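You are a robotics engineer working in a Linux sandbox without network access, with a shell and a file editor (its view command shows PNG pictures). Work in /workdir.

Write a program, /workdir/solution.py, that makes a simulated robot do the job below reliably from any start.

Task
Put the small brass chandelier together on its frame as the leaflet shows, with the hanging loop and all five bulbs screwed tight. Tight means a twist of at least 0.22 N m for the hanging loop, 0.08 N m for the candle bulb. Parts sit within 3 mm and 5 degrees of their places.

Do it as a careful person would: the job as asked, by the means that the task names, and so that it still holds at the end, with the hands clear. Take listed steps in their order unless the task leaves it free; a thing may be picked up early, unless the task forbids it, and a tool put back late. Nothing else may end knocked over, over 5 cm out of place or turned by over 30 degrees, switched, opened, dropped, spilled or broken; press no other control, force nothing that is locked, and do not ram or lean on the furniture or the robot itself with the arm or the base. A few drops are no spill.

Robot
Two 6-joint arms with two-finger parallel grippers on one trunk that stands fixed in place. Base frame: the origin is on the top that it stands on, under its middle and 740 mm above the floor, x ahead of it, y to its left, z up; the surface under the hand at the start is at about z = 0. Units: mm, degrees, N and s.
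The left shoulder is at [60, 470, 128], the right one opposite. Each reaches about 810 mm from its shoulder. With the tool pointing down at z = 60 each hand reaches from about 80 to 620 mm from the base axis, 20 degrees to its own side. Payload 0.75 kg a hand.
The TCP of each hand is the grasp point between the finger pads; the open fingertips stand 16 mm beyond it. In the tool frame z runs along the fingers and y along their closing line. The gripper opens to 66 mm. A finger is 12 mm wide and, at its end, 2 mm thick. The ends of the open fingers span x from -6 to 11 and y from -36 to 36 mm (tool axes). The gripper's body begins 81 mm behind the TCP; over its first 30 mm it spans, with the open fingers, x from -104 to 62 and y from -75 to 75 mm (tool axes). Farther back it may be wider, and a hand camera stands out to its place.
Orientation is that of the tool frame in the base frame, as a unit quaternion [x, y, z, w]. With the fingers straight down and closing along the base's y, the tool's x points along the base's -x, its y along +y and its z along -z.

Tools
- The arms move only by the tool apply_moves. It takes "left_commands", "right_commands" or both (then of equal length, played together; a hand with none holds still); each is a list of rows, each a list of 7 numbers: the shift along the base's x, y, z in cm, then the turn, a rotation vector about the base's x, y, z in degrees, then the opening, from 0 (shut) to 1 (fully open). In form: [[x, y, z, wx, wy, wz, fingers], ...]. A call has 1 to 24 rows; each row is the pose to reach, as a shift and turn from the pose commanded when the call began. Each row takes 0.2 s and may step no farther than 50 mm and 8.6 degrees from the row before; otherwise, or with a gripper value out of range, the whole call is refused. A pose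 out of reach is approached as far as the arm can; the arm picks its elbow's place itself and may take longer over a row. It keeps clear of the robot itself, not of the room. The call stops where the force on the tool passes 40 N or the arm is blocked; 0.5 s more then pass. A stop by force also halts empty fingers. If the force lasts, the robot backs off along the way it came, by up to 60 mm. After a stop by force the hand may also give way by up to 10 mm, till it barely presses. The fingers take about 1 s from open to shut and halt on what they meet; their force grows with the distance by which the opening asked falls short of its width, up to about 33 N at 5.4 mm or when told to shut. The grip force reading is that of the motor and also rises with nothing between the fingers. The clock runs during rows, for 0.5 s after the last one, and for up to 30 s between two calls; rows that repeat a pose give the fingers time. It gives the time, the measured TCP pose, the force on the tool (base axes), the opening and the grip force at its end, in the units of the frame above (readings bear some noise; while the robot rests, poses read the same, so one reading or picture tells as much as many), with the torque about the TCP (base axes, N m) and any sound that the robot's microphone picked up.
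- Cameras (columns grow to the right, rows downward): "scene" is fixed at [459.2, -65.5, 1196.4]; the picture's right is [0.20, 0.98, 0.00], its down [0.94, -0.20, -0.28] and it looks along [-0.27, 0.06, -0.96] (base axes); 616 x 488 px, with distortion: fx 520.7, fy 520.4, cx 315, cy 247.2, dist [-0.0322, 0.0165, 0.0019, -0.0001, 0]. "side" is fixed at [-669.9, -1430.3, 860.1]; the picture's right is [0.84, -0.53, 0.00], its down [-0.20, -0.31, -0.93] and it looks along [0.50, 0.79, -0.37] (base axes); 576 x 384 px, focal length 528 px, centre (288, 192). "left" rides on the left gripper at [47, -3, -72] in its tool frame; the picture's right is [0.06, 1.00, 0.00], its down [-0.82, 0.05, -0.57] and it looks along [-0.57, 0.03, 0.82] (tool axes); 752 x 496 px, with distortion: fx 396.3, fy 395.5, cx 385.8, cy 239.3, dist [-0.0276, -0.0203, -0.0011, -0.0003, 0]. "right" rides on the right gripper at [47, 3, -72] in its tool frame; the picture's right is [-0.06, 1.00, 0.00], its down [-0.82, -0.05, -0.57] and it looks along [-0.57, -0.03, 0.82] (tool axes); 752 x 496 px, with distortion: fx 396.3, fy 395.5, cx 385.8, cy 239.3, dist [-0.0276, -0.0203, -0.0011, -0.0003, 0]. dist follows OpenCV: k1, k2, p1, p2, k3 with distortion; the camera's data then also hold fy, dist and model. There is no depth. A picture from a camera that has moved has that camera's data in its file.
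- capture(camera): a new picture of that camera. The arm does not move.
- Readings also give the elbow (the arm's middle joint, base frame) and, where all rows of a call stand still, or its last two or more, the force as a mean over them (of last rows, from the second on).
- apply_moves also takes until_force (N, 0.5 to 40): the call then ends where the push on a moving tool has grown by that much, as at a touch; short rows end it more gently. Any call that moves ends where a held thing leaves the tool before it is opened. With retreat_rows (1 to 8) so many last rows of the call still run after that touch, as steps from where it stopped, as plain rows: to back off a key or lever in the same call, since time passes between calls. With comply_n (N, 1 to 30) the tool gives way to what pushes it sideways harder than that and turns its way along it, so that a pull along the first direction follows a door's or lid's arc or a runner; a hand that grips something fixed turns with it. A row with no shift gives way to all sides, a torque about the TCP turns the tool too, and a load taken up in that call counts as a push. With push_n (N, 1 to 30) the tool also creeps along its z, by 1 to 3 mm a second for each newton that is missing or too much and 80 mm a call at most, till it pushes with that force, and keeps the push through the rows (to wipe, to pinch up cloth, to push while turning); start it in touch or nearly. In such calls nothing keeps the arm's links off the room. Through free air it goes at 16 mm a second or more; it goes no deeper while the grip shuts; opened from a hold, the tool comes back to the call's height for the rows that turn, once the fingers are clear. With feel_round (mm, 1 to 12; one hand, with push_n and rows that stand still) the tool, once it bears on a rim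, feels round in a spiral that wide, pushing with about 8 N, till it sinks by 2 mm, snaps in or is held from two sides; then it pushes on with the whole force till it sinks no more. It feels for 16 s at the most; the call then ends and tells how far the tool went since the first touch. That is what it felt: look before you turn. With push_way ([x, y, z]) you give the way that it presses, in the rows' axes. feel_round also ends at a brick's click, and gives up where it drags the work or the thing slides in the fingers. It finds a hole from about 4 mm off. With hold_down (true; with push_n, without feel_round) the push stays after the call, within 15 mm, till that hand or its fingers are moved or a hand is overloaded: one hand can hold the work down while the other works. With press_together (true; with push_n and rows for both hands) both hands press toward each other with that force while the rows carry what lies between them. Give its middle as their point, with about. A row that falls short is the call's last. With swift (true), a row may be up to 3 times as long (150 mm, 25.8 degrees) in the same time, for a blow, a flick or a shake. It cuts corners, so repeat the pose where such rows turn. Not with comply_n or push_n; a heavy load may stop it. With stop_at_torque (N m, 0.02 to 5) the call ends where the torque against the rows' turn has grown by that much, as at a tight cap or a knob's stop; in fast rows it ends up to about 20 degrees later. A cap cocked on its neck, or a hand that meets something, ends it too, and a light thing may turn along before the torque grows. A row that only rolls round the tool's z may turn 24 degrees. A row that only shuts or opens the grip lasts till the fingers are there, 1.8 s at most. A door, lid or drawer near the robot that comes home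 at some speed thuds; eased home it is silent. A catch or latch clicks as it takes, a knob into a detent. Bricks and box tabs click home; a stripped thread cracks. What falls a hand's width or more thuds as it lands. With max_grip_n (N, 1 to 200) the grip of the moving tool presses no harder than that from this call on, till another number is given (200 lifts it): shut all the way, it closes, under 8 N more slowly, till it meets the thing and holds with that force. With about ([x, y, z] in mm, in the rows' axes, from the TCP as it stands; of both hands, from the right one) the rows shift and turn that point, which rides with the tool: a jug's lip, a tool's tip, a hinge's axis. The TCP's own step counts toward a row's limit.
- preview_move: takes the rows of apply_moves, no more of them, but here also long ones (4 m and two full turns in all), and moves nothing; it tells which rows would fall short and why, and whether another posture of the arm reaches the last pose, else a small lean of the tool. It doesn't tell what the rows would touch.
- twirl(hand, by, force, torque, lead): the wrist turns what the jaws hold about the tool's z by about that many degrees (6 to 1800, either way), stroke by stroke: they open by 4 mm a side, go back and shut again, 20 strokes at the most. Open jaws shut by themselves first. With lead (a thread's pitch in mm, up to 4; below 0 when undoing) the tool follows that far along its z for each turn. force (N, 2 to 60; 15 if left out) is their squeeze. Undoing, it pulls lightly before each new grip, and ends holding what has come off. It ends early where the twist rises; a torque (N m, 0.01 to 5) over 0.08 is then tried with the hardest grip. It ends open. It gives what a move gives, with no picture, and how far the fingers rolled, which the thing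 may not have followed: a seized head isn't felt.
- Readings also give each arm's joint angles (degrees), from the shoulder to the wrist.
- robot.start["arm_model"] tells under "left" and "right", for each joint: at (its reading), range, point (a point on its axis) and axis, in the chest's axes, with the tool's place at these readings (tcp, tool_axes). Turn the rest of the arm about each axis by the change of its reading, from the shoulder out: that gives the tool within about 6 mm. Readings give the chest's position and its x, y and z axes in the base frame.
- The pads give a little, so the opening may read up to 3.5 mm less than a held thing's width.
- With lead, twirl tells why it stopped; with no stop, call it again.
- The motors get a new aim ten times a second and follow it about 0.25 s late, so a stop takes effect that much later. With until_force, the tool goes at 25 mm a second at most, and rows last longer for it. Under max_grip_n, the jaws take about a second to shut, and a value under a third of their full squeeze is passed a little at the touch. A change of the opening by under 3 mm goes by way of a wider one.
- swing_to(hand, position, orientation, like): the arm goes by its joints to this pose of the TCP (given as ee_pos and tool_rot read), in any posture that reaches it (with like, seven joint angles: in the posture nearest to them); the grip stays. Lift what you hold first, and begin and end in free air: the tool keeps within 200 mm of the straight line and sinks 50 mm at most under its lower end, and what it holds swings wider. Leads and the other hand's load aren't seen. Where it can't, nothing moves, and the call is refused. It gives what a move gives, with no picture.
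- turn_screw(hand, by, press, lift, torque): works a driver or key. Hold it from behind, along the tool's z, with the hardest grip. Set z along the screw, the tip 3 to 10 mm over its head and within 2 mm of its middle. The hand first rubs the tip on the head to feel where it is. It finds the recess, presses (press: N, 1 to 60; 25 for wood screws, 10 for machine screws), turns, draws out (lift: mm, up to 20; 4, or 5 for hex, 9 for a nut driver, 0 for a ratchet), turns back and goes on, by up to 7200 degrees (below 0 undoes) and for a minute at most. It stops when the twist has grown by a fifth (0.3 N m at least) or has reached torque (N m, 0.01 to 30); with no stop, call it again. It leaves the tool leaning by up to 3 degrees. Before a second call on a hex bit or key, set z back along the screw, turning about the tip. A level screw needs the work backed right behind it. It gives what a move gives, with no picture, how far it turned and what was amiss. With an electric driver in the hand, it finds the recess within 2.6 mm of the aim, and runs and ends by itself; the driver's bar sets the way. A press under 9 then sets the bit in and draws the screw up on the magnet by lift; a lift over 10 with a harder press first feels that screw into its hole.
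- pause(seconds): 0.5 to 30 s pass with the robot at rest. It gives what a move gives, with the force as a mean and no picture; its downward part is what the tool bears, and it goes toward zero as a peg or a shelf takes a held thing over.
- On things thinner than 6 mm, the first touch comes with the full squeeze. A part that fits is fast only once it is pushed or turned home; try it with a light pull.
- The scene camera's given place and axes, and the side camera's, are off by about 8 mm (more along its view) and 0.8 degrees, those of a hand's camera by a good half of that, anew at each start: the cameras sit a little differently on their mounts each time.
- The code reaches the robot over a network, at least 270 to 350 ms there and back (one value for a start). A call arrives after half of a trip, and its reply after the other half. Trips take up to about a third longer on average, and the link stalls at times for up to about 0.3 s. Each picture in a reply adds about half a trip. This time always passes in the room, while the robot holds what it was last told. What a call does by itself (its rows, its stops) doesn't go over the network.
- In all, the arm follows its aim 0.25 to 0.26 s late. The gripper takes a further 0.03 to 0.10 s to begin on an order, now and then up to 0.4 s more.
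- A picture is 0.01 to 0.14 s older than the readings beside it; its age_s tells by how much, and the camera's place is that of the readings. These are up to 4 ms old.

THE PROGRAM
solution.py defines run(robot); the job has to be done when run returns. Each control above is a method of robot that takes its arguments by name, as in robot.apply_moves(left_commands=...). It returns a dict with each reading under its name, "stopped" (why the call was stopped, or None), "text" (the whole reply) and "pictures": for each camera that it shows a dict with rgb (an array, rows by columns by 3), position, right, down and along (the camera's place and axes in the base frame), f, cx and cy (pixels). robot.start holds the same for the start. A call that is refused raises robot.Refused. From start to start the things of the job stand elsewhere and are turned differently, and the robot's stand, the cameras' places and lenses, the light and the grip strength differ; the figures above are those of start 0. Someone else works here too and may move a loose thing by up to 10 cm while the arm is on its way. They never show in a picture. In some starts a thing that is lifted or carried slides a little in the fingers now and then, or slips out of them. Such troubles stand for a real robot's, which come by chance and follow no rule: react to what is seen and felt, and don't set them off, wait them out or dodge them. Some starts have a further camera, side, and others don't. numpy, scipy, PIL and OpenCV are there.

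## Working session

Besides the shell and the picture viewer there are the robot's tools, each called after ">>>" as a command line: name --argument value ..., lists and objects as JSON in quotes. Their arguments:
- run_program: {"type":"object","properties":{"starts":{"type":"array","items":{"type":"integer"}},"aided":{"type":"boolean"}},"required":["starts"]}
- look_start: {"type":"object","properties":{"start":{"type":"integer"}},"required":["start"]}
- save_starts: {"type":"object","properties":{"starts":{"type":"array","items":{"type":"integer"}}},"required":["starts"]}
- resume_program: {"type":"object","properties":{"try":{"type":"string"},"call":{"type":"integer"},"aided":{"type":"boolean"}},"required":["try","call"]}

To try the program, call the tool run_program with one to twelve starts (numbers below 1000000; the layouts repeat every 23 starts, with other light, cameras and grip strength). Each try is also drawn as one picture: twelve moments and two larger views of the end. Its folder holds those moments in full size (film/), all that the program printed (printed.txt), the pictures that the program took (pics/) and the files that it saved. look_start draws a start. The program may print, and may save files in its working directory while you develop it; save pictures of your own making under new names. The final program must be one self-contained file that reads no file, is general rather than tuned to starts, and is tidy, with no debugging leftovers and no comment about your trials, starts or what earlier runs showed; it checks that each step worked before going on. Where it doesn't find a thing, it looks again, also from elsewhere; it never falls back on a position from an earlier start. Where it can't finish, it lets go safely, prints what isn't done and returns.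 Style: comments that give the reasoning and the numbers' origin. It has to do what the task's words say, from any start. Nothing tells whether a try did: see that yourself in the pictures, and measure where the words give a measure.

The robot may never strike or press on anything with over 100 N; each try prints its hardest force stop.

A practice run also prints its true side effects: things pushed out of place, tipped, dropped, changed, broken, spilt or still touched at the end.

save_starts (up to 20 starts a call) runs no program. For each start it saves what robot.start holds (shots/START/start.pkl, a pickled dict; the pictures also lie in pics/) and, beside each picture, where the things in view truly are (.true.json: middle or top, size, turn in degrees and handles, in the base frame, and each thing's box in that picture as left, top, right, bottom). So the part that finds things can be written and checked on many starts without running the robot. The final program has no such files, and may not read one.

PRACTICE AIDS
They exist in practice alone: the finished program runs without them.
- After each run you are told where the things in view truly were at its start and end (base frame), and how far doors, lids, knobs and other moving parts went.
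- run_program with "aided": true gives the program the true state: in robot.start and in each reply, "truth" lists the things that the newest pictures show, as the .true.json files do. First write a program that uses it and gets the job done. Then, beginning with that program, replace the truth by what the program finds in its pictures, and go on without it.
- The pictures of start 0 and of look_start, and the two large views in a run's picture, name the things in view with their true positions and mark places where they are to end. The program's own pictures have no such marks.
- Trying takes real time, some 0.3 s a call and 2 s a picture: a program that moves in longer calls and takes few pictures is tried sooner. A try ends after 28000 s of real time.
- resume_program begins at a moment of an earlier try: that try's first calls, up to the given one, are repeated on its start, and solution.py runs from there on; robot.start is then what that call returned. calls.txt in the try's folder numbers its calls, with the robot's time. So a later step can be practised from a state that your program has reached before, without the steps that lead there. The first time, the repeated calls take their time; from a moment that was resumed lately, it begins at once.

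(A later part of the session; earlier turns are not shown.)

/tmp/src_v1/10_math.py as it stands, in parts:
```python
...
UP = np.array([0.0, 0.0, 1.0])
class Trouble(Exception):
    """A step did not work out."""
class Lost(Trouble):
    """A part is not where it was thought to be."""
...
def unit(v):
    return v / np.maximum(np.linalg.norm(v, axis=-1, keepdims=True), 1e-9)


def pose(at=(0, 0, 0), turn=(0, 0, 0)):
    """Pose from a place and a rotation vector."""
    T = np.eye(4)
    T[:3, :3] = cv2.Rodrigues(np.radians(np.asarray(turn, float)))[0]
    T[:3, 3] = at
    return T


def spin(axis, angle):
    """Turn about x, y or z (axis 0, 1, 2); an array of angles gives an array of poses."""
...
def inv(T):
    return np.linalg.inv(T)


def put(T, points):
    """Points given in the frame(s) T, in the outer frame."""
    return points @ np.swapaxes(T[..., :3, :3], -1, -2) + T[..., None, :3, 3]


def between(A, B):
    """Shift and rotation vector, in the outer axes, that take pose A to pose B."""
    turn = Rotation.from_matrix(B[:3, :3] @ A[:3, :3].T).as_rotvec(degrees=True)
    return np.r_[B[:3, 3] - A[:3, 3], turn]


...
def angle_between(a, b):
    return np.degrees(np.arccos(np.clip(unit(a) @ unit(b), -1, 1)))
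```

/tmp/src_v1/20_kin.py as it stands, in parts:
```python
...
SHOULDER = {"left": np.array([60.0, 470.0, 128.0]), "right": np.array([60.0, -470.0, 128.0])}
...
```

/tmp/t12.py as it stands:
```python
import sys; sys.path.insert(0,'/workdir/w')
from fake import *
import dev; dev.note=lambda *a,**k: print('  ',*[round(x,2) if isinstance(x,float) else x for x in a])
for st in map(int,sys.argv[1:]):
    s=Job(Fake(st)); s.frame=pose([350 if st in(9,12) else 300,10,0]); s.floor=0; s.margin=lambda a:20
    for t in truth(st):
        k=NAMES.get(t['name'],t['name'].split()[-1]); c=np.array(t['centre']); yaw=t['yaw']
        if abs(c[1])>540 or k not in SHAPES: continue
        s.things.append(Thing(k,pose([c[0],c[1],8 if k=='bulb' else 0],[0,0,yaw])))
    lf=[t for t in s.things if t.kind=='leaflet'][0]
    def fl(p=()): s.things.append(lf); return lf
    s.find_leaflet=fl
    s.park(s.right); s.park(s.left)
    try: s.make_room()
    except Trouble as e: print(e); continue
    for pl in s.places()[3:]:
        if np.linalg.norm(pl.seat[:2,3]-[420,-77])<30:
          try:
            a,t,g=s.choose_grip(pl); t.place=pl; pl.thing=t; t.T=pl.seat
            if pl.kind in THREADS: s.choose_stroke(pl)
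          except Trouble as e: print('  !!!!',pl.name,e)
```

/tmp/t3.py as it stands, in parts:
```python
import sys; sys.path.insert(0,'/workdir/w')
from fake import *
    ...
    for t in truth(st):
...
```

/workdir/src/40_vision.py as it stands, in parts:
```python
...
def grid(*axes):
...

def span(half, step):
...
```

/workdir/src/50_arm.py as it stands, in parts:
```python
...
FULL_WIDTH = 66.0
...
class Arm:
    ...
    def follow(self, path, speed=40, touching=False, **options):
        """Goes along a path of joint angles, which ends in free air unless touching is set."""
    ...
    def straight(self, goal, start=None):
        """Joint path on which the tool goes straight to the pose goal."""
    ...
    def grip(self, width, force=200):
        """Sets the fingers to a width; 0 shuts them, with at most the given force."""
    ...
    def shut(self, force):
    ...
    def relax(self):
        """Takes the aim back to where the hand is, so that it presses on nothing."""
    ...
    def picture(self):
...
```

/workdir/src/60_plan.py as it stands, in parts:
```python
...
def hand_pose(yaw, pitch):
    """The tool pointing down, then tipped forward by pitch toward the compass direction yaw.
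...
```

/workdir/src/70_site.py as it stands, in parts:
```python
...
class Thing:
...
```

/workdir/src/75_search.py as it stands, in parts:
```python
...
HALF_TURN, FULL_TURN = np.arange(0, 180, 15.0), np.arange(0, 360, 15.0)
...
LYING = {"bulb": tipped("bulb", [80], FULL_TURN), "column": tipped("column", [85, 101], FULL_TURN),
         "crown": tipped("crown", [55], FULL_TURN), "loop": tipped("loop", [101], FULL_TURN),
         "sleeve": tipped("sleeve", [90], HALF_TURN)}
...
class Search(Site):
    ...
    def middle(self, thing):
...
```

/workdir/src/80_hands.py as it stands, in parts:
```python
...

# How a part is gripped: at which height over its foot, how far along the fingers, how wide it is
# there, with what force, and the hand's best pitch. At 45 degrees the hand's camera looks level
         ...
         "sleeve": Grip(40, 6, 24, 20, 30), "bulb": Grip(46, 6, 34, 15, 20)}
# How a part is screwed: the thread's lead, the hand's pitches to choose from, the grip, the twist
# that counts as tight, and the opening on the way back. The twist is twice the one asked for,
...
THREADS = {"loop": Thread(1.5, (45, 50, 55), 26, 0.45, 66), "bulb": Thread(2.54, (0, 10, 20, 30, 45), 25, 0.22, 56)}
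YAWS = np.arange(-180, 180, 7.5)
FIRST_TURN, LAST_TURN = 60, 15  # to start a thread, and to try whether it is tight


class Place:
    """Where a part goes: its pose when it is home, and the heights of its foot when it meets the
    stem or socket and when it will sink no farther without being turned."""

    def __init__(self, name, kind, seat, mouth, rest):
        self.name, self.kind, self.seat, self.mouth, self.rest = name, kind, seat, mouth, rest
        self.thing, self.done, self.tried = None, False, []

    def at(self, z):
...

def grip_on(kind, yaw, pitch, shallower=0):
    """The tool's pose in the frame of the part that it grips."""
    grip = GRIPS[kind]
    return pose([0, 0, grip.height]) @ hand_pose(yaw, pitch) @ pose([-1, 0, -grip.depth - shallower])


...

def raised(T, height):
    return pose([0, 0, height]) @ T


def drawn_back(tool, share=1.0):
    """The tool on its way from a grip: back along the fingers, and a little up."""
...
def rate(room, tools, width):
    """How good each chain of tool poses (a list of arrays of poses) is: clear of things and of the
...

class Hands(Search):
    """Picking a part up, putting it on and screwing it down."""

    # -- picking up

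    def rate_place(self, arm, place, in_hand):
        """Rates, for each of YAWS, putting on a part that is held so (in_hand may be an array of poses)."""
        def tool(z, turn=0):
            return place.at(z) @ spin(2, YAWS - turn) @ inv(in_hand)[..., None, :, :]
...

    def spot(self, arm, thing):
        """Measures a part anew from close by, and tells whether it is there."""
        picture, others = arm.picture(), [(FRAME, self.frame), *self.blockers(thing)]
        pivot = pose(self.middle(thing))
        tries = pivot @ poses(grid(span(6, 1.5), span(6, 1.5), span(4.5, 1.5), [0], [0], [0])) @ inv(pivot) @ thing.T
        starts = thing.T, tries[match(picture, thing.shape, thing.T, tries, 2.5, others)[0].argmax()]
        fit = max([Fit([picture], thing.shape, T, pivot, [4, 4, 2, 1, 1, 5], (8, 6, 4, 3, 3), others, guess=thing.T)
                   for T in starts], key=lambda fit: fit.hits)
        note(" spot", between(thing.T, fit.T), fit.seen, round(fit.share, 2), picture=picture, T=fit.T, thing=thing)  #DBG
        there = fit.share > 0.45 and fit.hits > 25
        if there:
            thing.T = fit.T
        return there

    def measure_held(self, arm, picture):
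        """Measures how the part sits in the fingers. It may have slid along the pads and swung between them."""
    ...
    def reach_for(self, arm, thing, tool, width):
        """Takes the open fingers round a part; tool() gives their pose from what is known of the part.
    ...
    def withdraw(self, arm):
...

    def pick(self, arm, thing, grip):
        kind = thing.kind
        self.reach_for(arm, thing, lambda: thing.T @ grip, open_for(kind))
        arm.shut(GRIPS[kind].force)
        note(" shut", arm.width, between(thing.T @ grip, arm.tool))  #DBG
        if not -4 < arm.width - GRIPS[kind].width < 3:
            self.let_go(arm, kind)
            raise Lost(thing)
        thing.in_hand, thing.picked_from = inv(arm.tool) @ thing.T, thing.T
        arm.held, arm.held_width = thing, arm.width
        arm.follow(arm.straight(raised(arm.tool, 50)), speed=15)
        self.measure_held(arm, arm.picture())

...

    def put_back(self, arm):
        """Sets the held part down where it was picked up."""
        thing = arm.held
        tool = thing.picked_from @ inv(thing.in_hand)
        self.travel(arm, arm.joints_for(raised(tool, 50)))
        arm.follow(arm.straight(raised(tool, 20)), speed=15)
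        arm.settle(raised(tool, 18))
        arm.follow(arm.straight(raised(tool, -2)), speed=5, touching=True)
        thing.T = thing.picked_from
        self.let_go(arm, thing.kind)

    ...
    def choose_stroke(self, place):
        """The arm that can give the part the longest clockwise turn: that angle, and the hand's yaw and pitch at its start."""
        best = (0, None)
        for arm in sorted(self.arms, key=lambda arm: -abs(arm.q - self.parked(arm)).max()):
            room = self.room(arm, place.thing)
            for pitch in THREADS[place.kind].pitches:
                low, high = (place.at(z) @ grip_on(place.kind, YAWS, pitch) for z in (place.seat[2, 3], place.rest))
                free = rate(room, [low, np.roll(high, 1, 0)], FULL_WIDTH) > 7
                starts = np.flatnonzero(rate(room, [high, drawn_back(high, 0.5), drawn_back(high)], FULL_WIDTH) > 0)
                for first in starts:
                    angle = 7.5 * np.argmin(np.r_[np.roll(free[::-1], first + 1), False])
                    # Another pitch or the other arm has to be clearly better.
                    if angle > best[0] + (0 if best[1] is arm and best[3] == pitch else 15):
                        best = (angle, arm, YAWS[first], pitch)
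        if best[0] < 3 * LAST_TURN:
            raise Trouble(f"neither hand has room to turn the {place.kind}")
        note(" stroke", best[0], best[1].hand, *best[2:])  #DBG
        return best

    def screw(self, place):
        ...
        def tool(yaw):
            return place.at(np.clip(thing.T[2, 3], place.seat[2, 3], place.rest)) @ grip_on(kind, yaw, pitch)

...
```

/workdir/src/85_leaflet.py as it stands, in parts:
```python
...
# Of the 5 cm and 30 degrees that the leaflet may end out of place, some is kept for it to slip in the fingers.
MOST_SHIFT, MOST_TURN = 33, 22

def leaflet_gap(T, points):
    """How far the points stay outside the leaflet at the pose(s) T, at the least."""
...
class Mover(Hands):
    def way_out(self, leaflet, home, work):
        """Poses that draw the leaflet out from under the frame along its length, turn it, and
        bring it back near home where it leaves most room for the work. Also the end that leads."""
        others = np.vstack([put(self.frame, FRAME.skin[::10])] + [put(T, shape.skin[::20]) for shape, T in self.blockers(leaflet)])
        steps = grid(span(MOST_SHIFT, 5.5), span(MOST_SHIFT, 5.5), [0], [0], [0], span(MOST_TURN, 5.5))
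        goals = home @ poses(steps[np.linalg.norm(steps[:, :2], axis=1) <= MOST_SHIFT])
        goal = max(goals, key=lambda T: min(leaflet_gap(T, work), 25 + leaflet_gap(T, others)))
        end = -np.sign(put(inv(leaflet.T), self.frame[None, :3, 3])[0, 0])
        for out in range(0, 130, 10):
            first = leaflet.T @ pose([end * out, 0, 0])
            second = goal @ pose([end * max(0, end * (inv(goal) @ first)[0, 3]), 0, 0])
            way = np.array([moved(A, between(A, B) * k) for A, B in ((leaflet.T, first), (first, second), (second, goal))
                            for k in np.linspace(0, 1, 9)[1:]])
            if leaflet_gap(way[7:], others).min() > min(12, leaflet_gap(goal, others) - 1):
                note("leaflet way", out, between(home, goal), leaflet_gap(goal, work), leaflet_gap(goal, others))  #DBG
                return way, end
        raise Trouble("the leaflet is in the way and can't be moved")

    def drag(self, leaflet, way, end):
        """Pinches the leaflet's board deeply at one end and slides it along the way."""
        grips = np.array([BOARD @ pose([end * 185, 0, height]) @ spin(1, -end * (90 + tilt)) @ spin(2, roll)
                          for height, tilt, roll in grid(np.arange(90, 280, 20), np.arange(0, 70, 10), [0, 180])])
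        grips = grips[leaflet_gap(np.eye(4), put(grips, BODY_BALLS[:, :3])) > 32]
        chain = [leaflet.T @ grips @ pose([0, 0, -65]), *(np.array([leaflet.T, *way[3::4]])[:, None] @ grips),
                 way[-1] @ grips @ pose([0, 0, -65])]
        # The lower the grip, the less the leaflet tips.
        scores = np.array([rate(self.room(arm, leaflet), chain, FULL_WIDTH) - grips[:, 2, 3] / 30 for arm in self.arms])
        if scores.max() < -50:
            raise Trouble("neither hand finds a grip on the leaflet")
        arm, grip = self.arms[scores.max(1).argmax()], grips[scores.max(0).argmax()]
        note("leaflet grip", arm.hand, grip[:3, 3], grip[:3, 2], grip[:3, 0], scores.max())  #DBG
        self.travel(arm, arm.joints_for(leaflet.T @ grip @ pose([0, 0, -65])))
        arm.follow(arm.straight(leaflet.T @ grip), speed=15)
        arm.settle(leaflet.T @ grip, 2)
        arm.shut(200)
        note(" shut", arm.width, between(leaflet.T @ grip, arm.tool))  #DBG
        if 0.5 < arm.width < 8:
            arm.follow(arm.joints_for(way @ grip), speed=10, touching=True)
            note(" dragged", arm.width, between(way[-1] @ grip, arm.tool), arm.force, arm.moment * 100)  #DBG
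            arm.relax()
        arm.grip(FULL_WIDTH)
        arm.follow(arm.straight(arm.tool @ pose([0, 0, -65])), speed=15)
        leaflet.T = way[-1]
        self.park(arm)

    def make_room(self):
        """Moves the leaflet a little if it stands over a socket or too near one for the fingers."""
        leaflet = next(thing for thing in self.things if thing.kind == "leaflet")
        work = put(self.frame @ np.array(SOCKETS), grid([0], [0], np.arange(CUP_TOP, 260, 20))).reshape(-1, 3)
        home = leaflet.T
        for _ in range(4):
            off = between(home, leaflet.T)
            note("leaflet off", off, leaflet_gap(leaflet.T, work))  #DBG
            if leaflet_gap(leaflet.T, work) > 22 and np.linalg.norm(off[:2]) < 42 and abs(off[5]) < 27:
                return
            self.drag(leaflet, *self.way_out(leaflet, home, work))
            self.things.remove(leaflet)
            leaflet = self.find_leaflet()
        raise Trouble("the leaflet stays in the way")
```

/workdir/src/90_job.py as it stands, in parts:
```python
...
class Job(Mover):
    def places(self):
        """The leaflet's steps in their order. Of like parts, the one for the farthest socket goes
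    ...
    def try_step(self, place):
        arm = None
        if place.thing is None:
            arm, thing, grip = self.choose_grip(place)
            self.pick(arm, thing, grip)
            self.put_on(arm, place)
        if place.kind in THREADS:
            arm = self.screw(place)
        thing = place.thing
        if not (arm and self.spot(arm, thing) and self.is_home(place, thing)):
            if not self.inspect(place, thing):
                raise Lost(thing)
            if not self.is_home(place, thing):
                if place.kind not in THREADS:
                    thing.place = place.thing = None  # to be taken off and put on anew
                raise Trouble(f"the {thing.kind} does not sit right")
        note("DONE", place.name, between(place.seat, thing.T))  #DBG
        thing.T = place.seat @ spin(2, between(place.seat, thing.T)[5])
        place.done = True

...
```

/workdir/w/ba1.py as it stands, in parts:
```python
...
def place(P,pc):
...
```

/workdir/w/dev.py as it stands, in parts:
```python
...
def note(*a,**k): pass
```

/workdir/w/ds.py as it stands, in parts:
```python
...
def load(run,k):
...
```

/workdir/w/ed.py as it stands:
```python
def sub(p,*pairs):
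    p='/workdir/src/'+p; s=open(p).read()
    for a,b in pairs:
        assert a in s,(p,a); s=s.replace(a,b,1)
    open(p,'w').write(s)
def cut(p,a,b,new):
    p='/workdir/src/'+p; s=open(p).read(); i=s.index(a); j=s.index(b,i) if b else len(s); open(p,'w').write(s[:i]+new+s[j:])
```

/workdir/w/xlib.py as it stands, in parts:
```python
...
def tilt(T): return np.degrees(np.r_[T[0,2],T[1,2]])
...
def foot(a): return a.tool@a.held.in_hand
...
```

```bash
cd /workdir; export OMP_NUM_THREADS=1; cat > /tmp/e1.py <<'E'
import sys,re; sys.path.insert(0,'/workdir/w')
from ed import *
cut('80_hands.py',"# How a part is gripped:","# How a part is screwed:",'''YAWS = np.arange(-180, 180, 7.5)
# How a part is gripped: at which height over its foot, how far along the fingers, how wide it is
# there, with what force, the hand's best pitch, and from which sides. At 45 degrees the hand's
# camera looks level and sees both the part's foot and what it is to go on; from higher up it sees
# a part's rim as an ellipse, which tells its tilt.
Grip = namedtuple("Grip", "height depth width force pitch yaws")
GRIPS = {"column": Grip(28, 6, 45, 200, 45, YAWS), "crown": Grip(18, 6, 51, 200, 35, YAWS),
         "loop": Grip(34, 1, 6.6, 200, 45, (-180, 0)), "sleeve": Grip(40, 6, 24, 20, 30, YAWS),
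         "bulb": Grip(46, 6, 34, 15, 20, YAWS)}
ACROSS_RING = Grip(34, 1, 37.5, 200, 45, (-90, 90))  # good only for setting the loop down elsewhere
''')
sub('80_hands.py',("""YAWS = np.arange(-180, 180, 7.5)
FIRST_TURN""","FIRST_TURN"))
cut('80_hands.py',"def grip_on(","def raised(",'''def grip_on(how, yaw, pitch, shallower=0):
    """The tool's pose in the frame of the part that it grips."""
    return pose([0, 0, how.height]) @ hand_pose(yaw, pitch) @ pose([-1, 0, -how.depth - shallower])


def open_for(width):
    return min(FULL_WIDTH, max(width, 24) + 22)


''')
cut('80_hands.py',"class Hands(Search):","    def spot(",'''def rate_pick(room, tools, how):
    """The same for reaching in to these grips and lifting, or the other way round."""
    way = [drawn_back(tools), drawn_back(tools, 0.5), tools, raised(tools, 25), raised(tools, 50)]
    return rate(room, way, open_for(how.width))


class Hands(Search):
    """Picking a part up, putting it on and screwing it down."""

    # -- choosing a grip

    def rate_place(self, arm, place, in_hand):
        """Rates, for each of YAWS, putting on a part that is held so (in_hand may be an array of poses)."""
        def tool(z, turn=0):
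            return place.at(z) @ spin(2, YAWS - turn) @ inv(in_hand)[..., None, :, :]

        turns = np.linspace(0, FIRST_TURN, 4) if place.kind in THREADS else [0]
        chain = [tool(place.mouth + 25), tool(place.mouth), *[tool(place.rest, turn) for turn in turns]]
        chain += [drawn_back(chain[-1], 0.5), drawn_back(chain[-1])]
        return rate(self.room(arm), chain, open_for(GRIPS[place.kind].width))

    def picks(self, arm, place, how, pitches):
        """The ways for the arm to pick up a part for the place: the part, its pose, and grips with
        their scores, a row for each pitch."""
        for thing in [thing for thing in self.things if thing.kind == place.kind and not thing.place]:
            room = self.room(arm, thing)
            # A sleeve goes on either way up. A shallow grip is less firm, but keeps the fingertips
            # off the table beside a part that lies, and off the arm's foot.
            flip = pose(thing.shape.middle) @ spin(0, 180) @ pose(-thing.shape.middle)
            for T in [thing.T, thing.T @ flip] if thing.kind == "sleeve" and thing.T[2, 2] < 0.9 else [thing.T]:
                for shallower in (0, 5):
                    grips = grip_on(how, how.yaws, pitches[:, None], shallower)
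                    score = rate_pick(room, T @ grips, how) - shallower
                    for failed in place.tried:  # within some 25 degrees of a grip that came to nothing
                        score -= 20 * (np.linalg.norm((T @ grips - failed)[..., :3, :] * [100, 100, 100, 1], axis=(2, 3)) < 60)
                    yield thing, T, grips, score

    def choose_grip(self, place):
        """The arm, part, its pose and the grip with which it is best both picked up and put in this place."""
        how, pitches, best = GRIPS[place.kind], span(65, 5.0), (-50, None)
        for arm in self.arms:
            placing = self.rate_place(arm, place, inv(grip_on(how, 0, pitches))).max(1) - 0.15 * abs(pitches - how.pitch)
            for thing, T, grips, score in self.picks(arm, place, how, pitches[placing > -50]):
                score = score + placing[placing > -50, None]
                if score.max(initial=-99) > best[0]:
                    best = score.max(), (arm, thing, T, grips.reshape(-1, 4, 4)[score.argmax()])
        if best[1]: note("GRIP", place.name, best[1][0].hand, best[1][2][:3, 3], "up", best[1][2][2, 2], "pitch", angle_between(best[1][3][:3, 2], -UP) * -np.sign(best[1][3][2, 0]), "depth", put(inv(best[1][3]), np.array([[0, 0, how.height]]))[0, 2], "score", best[0])  #DBG
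        return best[1]

    def free_spots(self, arm, thing):
        """The three places with most room for a part in the part of the table that the arm reaches best."""
        spots = grid(np.arange(60, 440, 30.0), span(420, 30), [thing.shape.size])
        spots = spots[abs(np.linalg.norm((spots - SHOULDER[arm.hand])[:, :2], axis=1) - 300) < 70]
        spots = spots[np.argsort(-self.room(arm, thing).tree.query(spots)[0])[:3]]
        return spots * [1, 1, 0]

    def shift_part(self, place):
        """Sets a part that no hand can bring straight to its place down where there is room: upright
        if it can stand, else with its top toward the arm."""
        how, best = ACROSS_RING if place.kind == "loop" else GRIPS[place.kind], (-50, None)
        for arm in self.arms:
            for thing, T, grips, score in self.picks(arm, place, how, span(120, 10.0)):
                order = np.argsort(-score.ravel())[:min(40, (score > -50).sum())]
                grips, score = grips.reshape(-1, 4, 4)[order], score.ravel()[order]
                as_it_lies = pose(-self.middle(thing) * [1, 1, 0]) @ T
                rests = np.vstack([spin(2, FULL_TURN) @ U for U in [as_it_lies, pose()][:1 if place.kind == "bulb" else 2]])
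                for spot in self.free_spots(arm, thing) if len(grips) else ():
                    goals = pose(spot) @ rests
                    merit = 15 * goals[:, :3, 2] @ (unit(SHOULDER[arm.hand] - spot) + 2 * UP)
                    total = score + rate_pick(self.room(arm, thing), goals[:, None] @ grips, how)
                    total = np.where(total > -50, total + merit[:, None], -99)
                    i, j = np.unravel_index(total.argmax(), total.shape)
                    if total[i, j] > best[0]:
                        best = total[i, j], (arm, thing, T, grips[j]), goals[i]
        if best[1] is None:
            raise Trouble(f"neither hand finds a grip on the {place.kind}")
        arm, thing = best[1][:2]
        note("SHIFT", arm.hand, best[1][2][:3, 3], "up", best[1][2][2, 2], "pitch", angle_between(best[1][3][:3, 2], -UP) * -np.sign(best[1][3][2, 0]), "to", best[2][:3, 3], best[2][:3, 2], best[0])  #DBG
        self.pick(place, how, *best[1])
        thing.picked_from = best[2]
        self.put_back(arm)

    # -- picking up

''')
cut('80_hands.py',"    def pick(self","    def put_back(",'''    def pick(self, place, how, arm, thing, T, grip):
        thing.T = T
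        place.tried.append(T @ grip)
        self.reach_for(arm, thing, lambda: thing.T @ grip, open_for(how.width))
        arm.shut(how.force)
        note(" shut", arm.width, between(thing.T @ grip, arm.tool))  #DBG
        if not -4 < arm.width - how.width < 3:
            self.let_go(arm)
            raise Lost(thing)
        thing.in_hand, thing.picked_from = inv(arm.tool) @ thing.T, thing.T
        arm.held, arm.held_width = thing, arm.width
        arm.follow(arm.straight(raised(arm.tool, 50)), speed=15)
        self.measure_held(arm, arm.picture())

    def let_go(self, arm):
        arm.relax()
        arm.held = None
        arm.grip(open_for(arm.width + 1))
        self.withdraw(arm)

''')
s=open('/workdir/src/80_hands.py').read()
s=re.sub(r"self\.let_go\(arm, [a-z.]+\)","self.let_go(arm)",s)
s=s.replace("grip_on(place.kind, YAWS, pitch)","grip_on(GRIPS[place.kind], YAWS, pitch)").replace("grip_on(kind, yaw, pitch)","grip_on(GRIPS[kind], yaw, pitch)")
open('/workdir/src/80_hands.py','w').write(s)
sub('90_job.py',("""            arm, thing, grip = self.choose_grip(place)
            self.pick(arm, thing, grip)
""","""            way = self.choose_grip(place)
            if way is None:
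                self.shift_part(place)
                raise Trouble(f"the {place.kind} had to be set down elsewhere first")
            arm = way[0]
            self.pick(place, GRIPS[place.kind], *way)
"""))
sub('85_leaflet.py',("MOST_SHIFT, MOST_TURN = 33, 22","MOST_SHIFT, MOST_TURN = 36, 25"),
("span(MOST_SHIFT, 5.5), span(MOST_SHIFT, 5.5), [0], [0], [0], span(MOST_TURN, 5.5))","span(MOST_SHIFT, 4), span(MOST_SHIFT, 4), [0], [0], [0], span(MOST_TURN, 2.5))"),
("""        goal = max(goals, key=lambda T: min(leaflet_gap(T, work), 25 + leaflet_gap(T, others)))
""","""        goal = max(goals, key=lambda T: min(leaflet_gap(T, work) - 30, leaflet_gap(T, others), 10)
                   - 0.05 * np.linalg.norm(between(home, T)))
"""),
("speed=10, touching=True)\n            note","speed=10, touching=True, until_force=15)\n            note"),
("np.linalg.norm(off[:2]) < 42 and abs(off[5]) < 27","np.linalg.norm(off[:2]) < 44 and abs(off[5]) < 28"),
("        leaflet.T = way[-1]\n",""),
("""        arm.grip(FULL_WIDTH)
""","""            leaflet.T = arm.tool @ inv(grip)
        arm.grip(FULL_WIDTH)
"""))
E
python3 /tmp/e1.py; cat > /tmp/t19.py <<'E'
import sys; sys.path.insert(0,'/workdir/w')
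from ds import *
import dev; dev.note=lambda *a,**k: print('  ',*[round(x,2) if isinstance(x,float) else x for x in a])
run='029_start2'
s,P,G,d=load(run,1); s.things=[Thing(k,T) for k,T in pickle.load(open(f'/tmp/th_{run}.pkl','rb'))]; s.floor=0
def pick(place,how,arm,thing,T,grip): thing.T=T; s.th=thing
def pb(arm): s.th.T=s.th.picked_from
s.pick=pick; s.put_back=pb
pl=s.places()[2]
t0=time.time(); print(s.choose_grip(pl)); s.shift_part(pl); s.choose_grip(pl); print(time.time()-t0)
rng=np.random.default_rng(1); PL=s.places()
for pl in (PL[0],PL[1],PL[2],PL[3],PL[8]):
    keep=[t for t in s.things]; mine=[t for t in s.things if t.kind==pl.kind]
    for t in mine[1:]: t.place=True
    th=mine[0]; T0=th.T
    for i in range(6):
        while 1:
            xy=rng.uniform([50,-350],[500,400]); th.T=pose([*xy,0])@LYING[pl.kind][rng.integers(len(LYING[pl.kind]))]
            if s.room(s.left,th).tree.query(put(th.T,th.shape.skin[::10]))[0].min()>3: break
        print(pl.kind,xy.round()); t0=time.time()
        try:
            for k in range(3):
                if s.choose_grip(pl): break
                s.shift_part(pl)
            else: print('   !!!! loops')
        except Trouble as e: print('   !!!!',e)
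    th.T=T0
E
python3 /tmp/t19.py & sed -i 's/a,t,g=s.choose_grip(pl)/a,t,_,g=s.choose_grip(pl)/' /tmp/t12.py /tmp/t3.py;  python3 /tmp/t12.py 15 7 > /tmp/o1; wait; cat /tmp/o1
```

```text
None
   SHIFT left [192.74 467.32  -0.08] up 1.0 pitch -20.0 to [ 89.97 120.    -0.08] [0. 0. 1.] 71.89
   GRIP hanging loop left [ 89.97 120.    -0.08] up 1.0 pitch 45.0 depth 1.0 score 42.48
1.626253366470337
column [280. 363.]
   GRIP column left [269.77 402.15  20.04] up 0.09 pitch 60.0 depth 6.0 score 29.11
column [ 297. -329.]
   GRIP column right [ 336.62 -318.78   20.04] up 0.09 pitch 55.0 depth 6.0 score 28.68
column [ 405. -123.]
   !!!! neither hand finds a grip on the column
column [ 254. -249.]
   GRIP column right [ 294.77 -249.45   20.04] up 0.09 pitch -50.0 depth 6.0 score 11.86
column [ 388. -140.]
   GRIP column right [ 398.18 -100.38   20.04] up 0.09 pitch 45.0 depth 6.0 score 38.24
column [491. 371.]
   GRIP column left [501.85 410.55  20.04] up 0.09 pitch 45.0 depth 6.0 score 41.94
crown [ 282. -263.]
   GRIP crown right [ 277.47 -271.35   12.56] up 0.57 pitch 35.0 depth 6.0 score 41.68
crown [400. 110.]
   !!!! neither hand finds a grip on the crown
crown [ 257. -303.]
   GRIP crown right [ 256.7  -312.76   12.56] up 0.57 pitch 45.0 depth 6.0 score 40.16
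crown [ 411. -207.]
   GRIP crown right [ 402.81 -201.74   12.56] up 0.57 pitch 65.0 depth 6.0 score 34.37
crown [ 87. 291.]
   GRIP crown left [ 94.95 286.66  12.56] up 0.57 pitch 65.0 depth 6.0 score 32.99
crown [444.   4.]
   !!!! neither hand finds a grip on the crown
loop [ 173. -345.]
   !!!! neither hand finds a grip on the loop
loop [374. 277.]
   !!!! neither hand finds a grip on the loop
loop [412. 373.]
   !!!! neither hand finds a grip on the loop
loop [118.  12.]
   !!!! neither hand finds a grip on the loop
loop [240.  92.]
   !!!! neither hand finds a grip on the loop
loop [ 61. 155.]
   !!!! neither hand finds a grip on the loop
sleeve [422. 314.]
   GRIP sleeve 1 left [414.67 286.41  12.05] up 0.0 pitch 45.0 depth 6.0 score 29.27
sleeve [ 347. -166.]
   SHIFT right [ 372.03 -151.51   12.01] up -0.0 pitch -90.0 to [ 324.87 -315.67   12.01] [-0.87 -0.5  -0.  ] 31.31
   GRIP sleeve 1 right [ 275.16 -344.37   12.05] up 0.0 pitch 65.0 depth 11.0 score 24.78
sleeve [ 78. 269.]
   GRIP sleeve 1 left [105.94 261.66  12.01] up -0.0 pitch 55.0 depth 11.0 score 23.02
sleeve [ 219. -112.]
   !!!! neither hand finds a grip on the sleeve
sleeve [ 361. -216.]
   GRIP sleeve 1 right [ 389.8  -216.1    12.01] up -0.0 pitch 65.0 depth 11.0 score 17.56
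sleeve [ 240. -271.]
   GRIP sleeve 1 right [ 214.67 -256.23   12.05] up 0.0 pitch 45.0 depth 6.0 score 29.33
bulb [221. 194.]
   GRIP bulb 1 left [251.73 163.44   9.74] up 0.17 pitch 65.0 depth 6.0 score 24.53
bulb [204.  58.]
   !!!! neither hand finds a grip on the bulb
bulb [393. 173.]
   SHIFT left [350.23 173.42   9.74] up 0.17 pitch 110.0 to [457.4  411.59   9.74] [-0.85 -0.49  0.17] 41.82
   GRIP bulb 1 left [457.4  411.59   9.74] up 0.17 pitch 50.0 depth 6.0 score 29.59
bulb [108. -68.]
   SHIFT right [ 96.72 -26.11   9.74] up 0.17 pitch -70.0 to [ 337.4  -308.41    9.74] [-0.85 -0.49  0.17] 49.55
   GRIP bulb 1 right [ 337.4  -308.41    9.74] up 0.17 pitch 60.0 depth 6.0 score 15.65
bulb [214. -14.]
   !!!! neither hand finds a grip on the bulb
bulb [ 215. -268.]
   !!!! neither hand finds a grip on the bulb
   leaflet off [0. 0. 0. 0. 0. 0.] -37.47
   leaflet way 100 [ 21.29  -3.3    0.     0.     0.   -25.  ] 40.99 10.12
   leaflet grip right [185.   -51.    79.94] [-0.94 -0.17 -0.3 ] [ 0.34 -0.47 -0.81] 12.01
    shut 0.0 [ 0.74  0.96 -0.39  0.04 -0.34 -0.06]
   leaflet off [0. 0. 0. 0. 0. 0.] -37.47
   leaflet way 100 [ 21.29  -3.3    0.     0.     0.   -25.  ] 40.99 10.12
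   leaflet grip right [185.   -51.    79.94] [-0.94 -0.17 -0.3 ] [ 0.34 -0.47 -0.81] 12.01
    shut 0.0 [ 0.39  0.14 -0.49 -0.05 -0.26 -0.05]
   leaflet off [0. 0. 0. 0. 0. 0.] -37.47
   leaflet way 100 [ 21.29  -3.3    0.     0.     0.   -25.  ] 40.99 10.12
   leaflet grip right [185.   -51.    79.94] [-0.94 -0.17 -0.3 ] [ 0.34 -0.47 -0.81] 12.01
    shut 0.0 [-1.27  0.74 -1.01  0.09  0.13 -0.04]
   leaflet off [0. 0. 0. 0. 0. 0.] -37.47
   leaflet way 100 [ 21.29  -3.3    0.     0.     0.   -25.  ] 40.99 10.12
   leaflet grip right [185.   -51.    79.94] [-0.94 -0.17 -0.3 ] [ 0.34 -0.47 -0.81] 12.01
    shut 0.0 [ 0.77  0.31 -0.21 -0.   -0.13 -0.22]
the leaflet stays in the way
   leaflet off [0. 0. 0. 0. 0. 0.] -8.05
   leaflet way 60 [ 29.88  -5.92   0.     0.     0.   -25.  ] 41.81 10.95
   leaflet grip right [185.   -51.    79.94] [-0.94 -0.17 -0.3 ] [ 0.34 -0.47 -0.81] 12.25
    shut 0.0 [ 0.23  0.37 -0.35 -0.01 -0.24  0.05]
   leaflet off [0. 0. 0. 0. 0. 0.] -8.05
   leaflet way 60 [ 29.88  -5.92   0.     0.     0.   -25.  ] 41.81 10.95
   leaflet grip right [185.   -51.    79.94] [-0.94 -0.17 -0.3 ] [ 0.34 -0.47 -0.81] 12.25
    shut 0.0 [-0.86  0.67 -0.86  0.06 -0.01 -0.02]
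   leaflet off [0. 0. 0. 0. 0. 0.] -8.05
   leaflet way 60 [ 29.88  -5.92   0.     0.     0.   -25.  ] 41.81 10.95
   leaflet grip right [185.   -51.    79.94] [-0.94 -0.17 -0.3 ] [ 0.34 -0.47 -0.81] 12.25
    shut 0.0 [ 0.45  0.04 -0.63 -0.08 -0.29 -0.06]
   leaflet off [0. 0. 0. 0. 0. 0.] -8.05
   leaflet way 60 [ 29.88  -5.92   0.     0.     0.   -25.  ] 41.81 10.95
   leaflet grip right [185.   -51.    79.94] [-0.94 -0.17 -0.3 ] [ 0.34 -0.47 -0.81] 12.25
    shut 0.0 [ 0.73  0.25 -0.31 -0.04 -0.13 -0.2 ]
the leaflet stays in the way
```

```bash
cd /workdir; export OMP_NUM_THREADS=1; cat > /tmp/e1.py <<'E'
import sys,re; sys.path.insert(0,'/workdir/w')
from ed import *
sub('80_hands.py',("""ACROSS_RING = Grip(34, 1, 37.5, 200, 45, (-90, 90))  # good only for setting the loop down elsewhere
""","""# Grips that serve only to set the loop down elsewhere, when it stands and when it lies.
BY_RING, BY_FOOT = Grip(34, 1, 37.5, 200, 45, (-90, 90)), Grip(7, 6, 24, 200, 60, (-90, 90))
"""),
("""        how, best = ACROSS_RING if place.kind == "loop" else GRIPS[place.kind], (-50, None)
""","""        how, best = GRIPS[place.kind], (-50, None)
        for loop in [thing for thing in self.things if thing.kind == place.kind == "loop"]:
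            how = BY_RING if loop.T[2, 2] > 0.9 else BY_FOOT
"""))
E
python3 /tmp/e1.py; sed -i 's/for pl in (PL\[0\],PL\[1\],PL\[2\],PL\[3\],PL\[8\])/for pl in (PL[2],)/' /tmp/t19.py; python3 /tmp/t19.py; python3 w/mk.py; (for i in $(seq 1 100); do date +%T; top -bn1 | head -14 | tail -8; free -m | head -2; sleep 60; done > /tmp/top.log 2>&1 &)
```

```text
None
   SHIFT left [192.74 467.32  -0.08] up 1.0 pitch -20.0 to [ 89.97 120.    -0.08] [0. 0. 1.] 71.89
   GRIP hanging loop left [ 89.97 120.    -0.08] up 1.0 pitch 45.0 depth 1.0 score 42.48
1.875159502029419
loop [280. 363.]
   SHIFT left [280.34 388.68  12.69] up -0.19 pitch -100.0 to [89.98 94.17 12.69] [ 0.    0.98 -0.19] 29.62
   SHIFT left [89.98 94.17 12.69] up -0.19 pitch -100.0 to [89.98 94.17 12.69] [ 0.    0.98 -0.19] 29.62
   SHIFT left [89.98 94.17 12.69] up -0.19 pitch -100.0 to [89.98 94.17 12.69] [ 0.    0.98 -0.19] 29.62
   !!!! loops
loop [ 297. -329.]
   SHIFT right [ 279.04 -347.58   12.69] up -0.19 pitch 100.0 to [ 312.93 -307.64   12.69] [-0.49 -0.85 -0.19] 26.65
   SHIFT right [ 312.93 -307.64   12.69] up -0.19 pitch -100.0 to [ 322.38 -317.1    12.69] [-0.85 -0.49 -0.19] 28.99
   SHIFT right [ 322.38 -317.1    12.69] up -0.19 pitch -100.0 to [ 322.38 -317.1    12.69] [-0.85 -0.49 -0.19] 28.99
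   !!!! loops
loop [389.  54.]
   !!!! neither hand finds a grip on the loop
loop [ 405. -123.]
   !!!! neither hand finds a grip on the loop
loop [ 254. -249.]
   SHIFT right [ 235.8  -267.72   12.69] up -0.19 pitch 100.0 to [ 312.93 -307.64   12.69] [-0.49 -0.85 -0.19] 26.65
   SHIFT right [ 312.93 -307.64   12.69] up -0.19 pitch -100.0 to [ 322.38 -317.1    12.69] [-0.85 -0.49 -0.19] 28.99
   SHIFT right [ 322.38 -317.1    12.69] up -0.19 pitch -100.0 to [ 322.38 -317.1    12.69] [-0.85 -0.49 -0.19] 28.99
   !!!! loops
loop [ 388. -140.]
   SHIFT right [ 380.96 -164.64   12.69] up -0.19 pitch -100.0 to [ 322.38 -317.1    12.69] [-0.85 -0.49 -0.19] 28.84
   SHIFT right [ 322.38 -317.1    12.69] up -0.19 pitch -100.0 to [ 322.38 -317.1    12.69] [-0.85 -0.49 -0.19] 28.99
   SHIFT right [ 322.38 -317.1    12.69] up -0.19 pitch -100.0 to [ 322.38 -317.1    12.69] [-0.85 -0.49 -0.19] 28.99
   !!!! loops
```

```bash
cd /workdir; export OMP_NUM_THREADS=1; sed -i 's/Grip(7, 6, 24, 200, 60, (-90, 90))/Grip(10, 7, 22, 200, 50, (-90, 90))/' src/80_hands.py; python3 /tmp/t19.py; python3 w/mk.py
```

```text
None
   SHIFT left [192.74 467.32  -0.08] up 1.0 pitch -20.0 to [ 89.97 120.    -0.08] [0. 0. 1.] 71.89
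   GRIP hanging loop left [ 89.97 120.    -0.08] up 1.0 pitch 45.0 depth 1.0 score 42.48
1.7872672080993652
loop [280. 363.]
   SHIFT left [280.34 388.68  12.69] up -0.19 pitch -100.0 to [89.98 94.17 12.69] [ 0.    0.98 -0.19] 30.47
   SHIFT left [89.98 94.17 12.69] up -0.19 pitch -100.0 to [89.98 94.17 12.69] [ 0.    0.98 -0.19] 30.47
   SHIFT left [89.98 94.17 12.69] up -0.19 pitch -100.0 to [89.98 94.17 12.69] [ 0.    0.98 -0.19] 30.47
   !!!! loops
loop [ 297. -329.]
   SHIFT right [ 279.04 -347.58   12.69] up -0.19 pitch 100.0 to [ 312.93 -307.64   12.69] [-0.49 -0.85 -0.19] 27.59
   SHIFT right [ 312.93 -307.64   12.69] up -0.19 pitch -100.0 to [ 322.38 -317.1    12.69] [-0.85 -0.49 -0.19] 29.84
   SHIFT right [ 322.38 -317.1    12.69] up -0.19 pitch -100.0 to [ 322.38 -317.1    12.69] [-0.85 -0.49 -0.19] 29.84
   !!!! loops
loop [389.  54.]
   !!!! neither hand finds a grip on the loop
loop [ 405. -123.]
   !!!! neither hand finds a grip on the loop
loop [ 254. -249.]
   SHIFT right [ 235.8  -267.72   12.69] up -0.19 pitch 100.0 to [ 312.93 -307.64   12.69] [-0.49 -0.85 -0.19] 27.59
   SHIFT right [ 312.93 -307.64   12.69] up -0.19 pitch -100.0 to [ 322.38 -317.1    12.69] [-0.85 -0.49 -0.19] 29.84
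   SHIFT right [ 322.38 -317.1    12.69] up -0.19 pitch -100.0 to [ 322.38 -317.1    12.69] [-0.85 -0.49 -0.19] 29.84
   !!!! loops
loop [ 388. -140.]
   SHIFT right [ 380.96 -164.64   12.69] up -0.19 pitch -110.0 to [ 322.38 -317.1    12.69] [-0.85 -0.49 -0.19] 29.44
   SHIFT right [ 322.38 -317.1    12.69] up -0.19 pitch -100.0 to [ 322.38 -317.1    12.69] [-0.85 -0.49 -0.19] 29.84
   SHIFT right [ 322.38 -317.1    12.69] up -0.19 pitch -100.0 to [ 322.38 -317.1    12.69] [-0.85 -0.49 -0.19] 29.84
   !!!! loops
```

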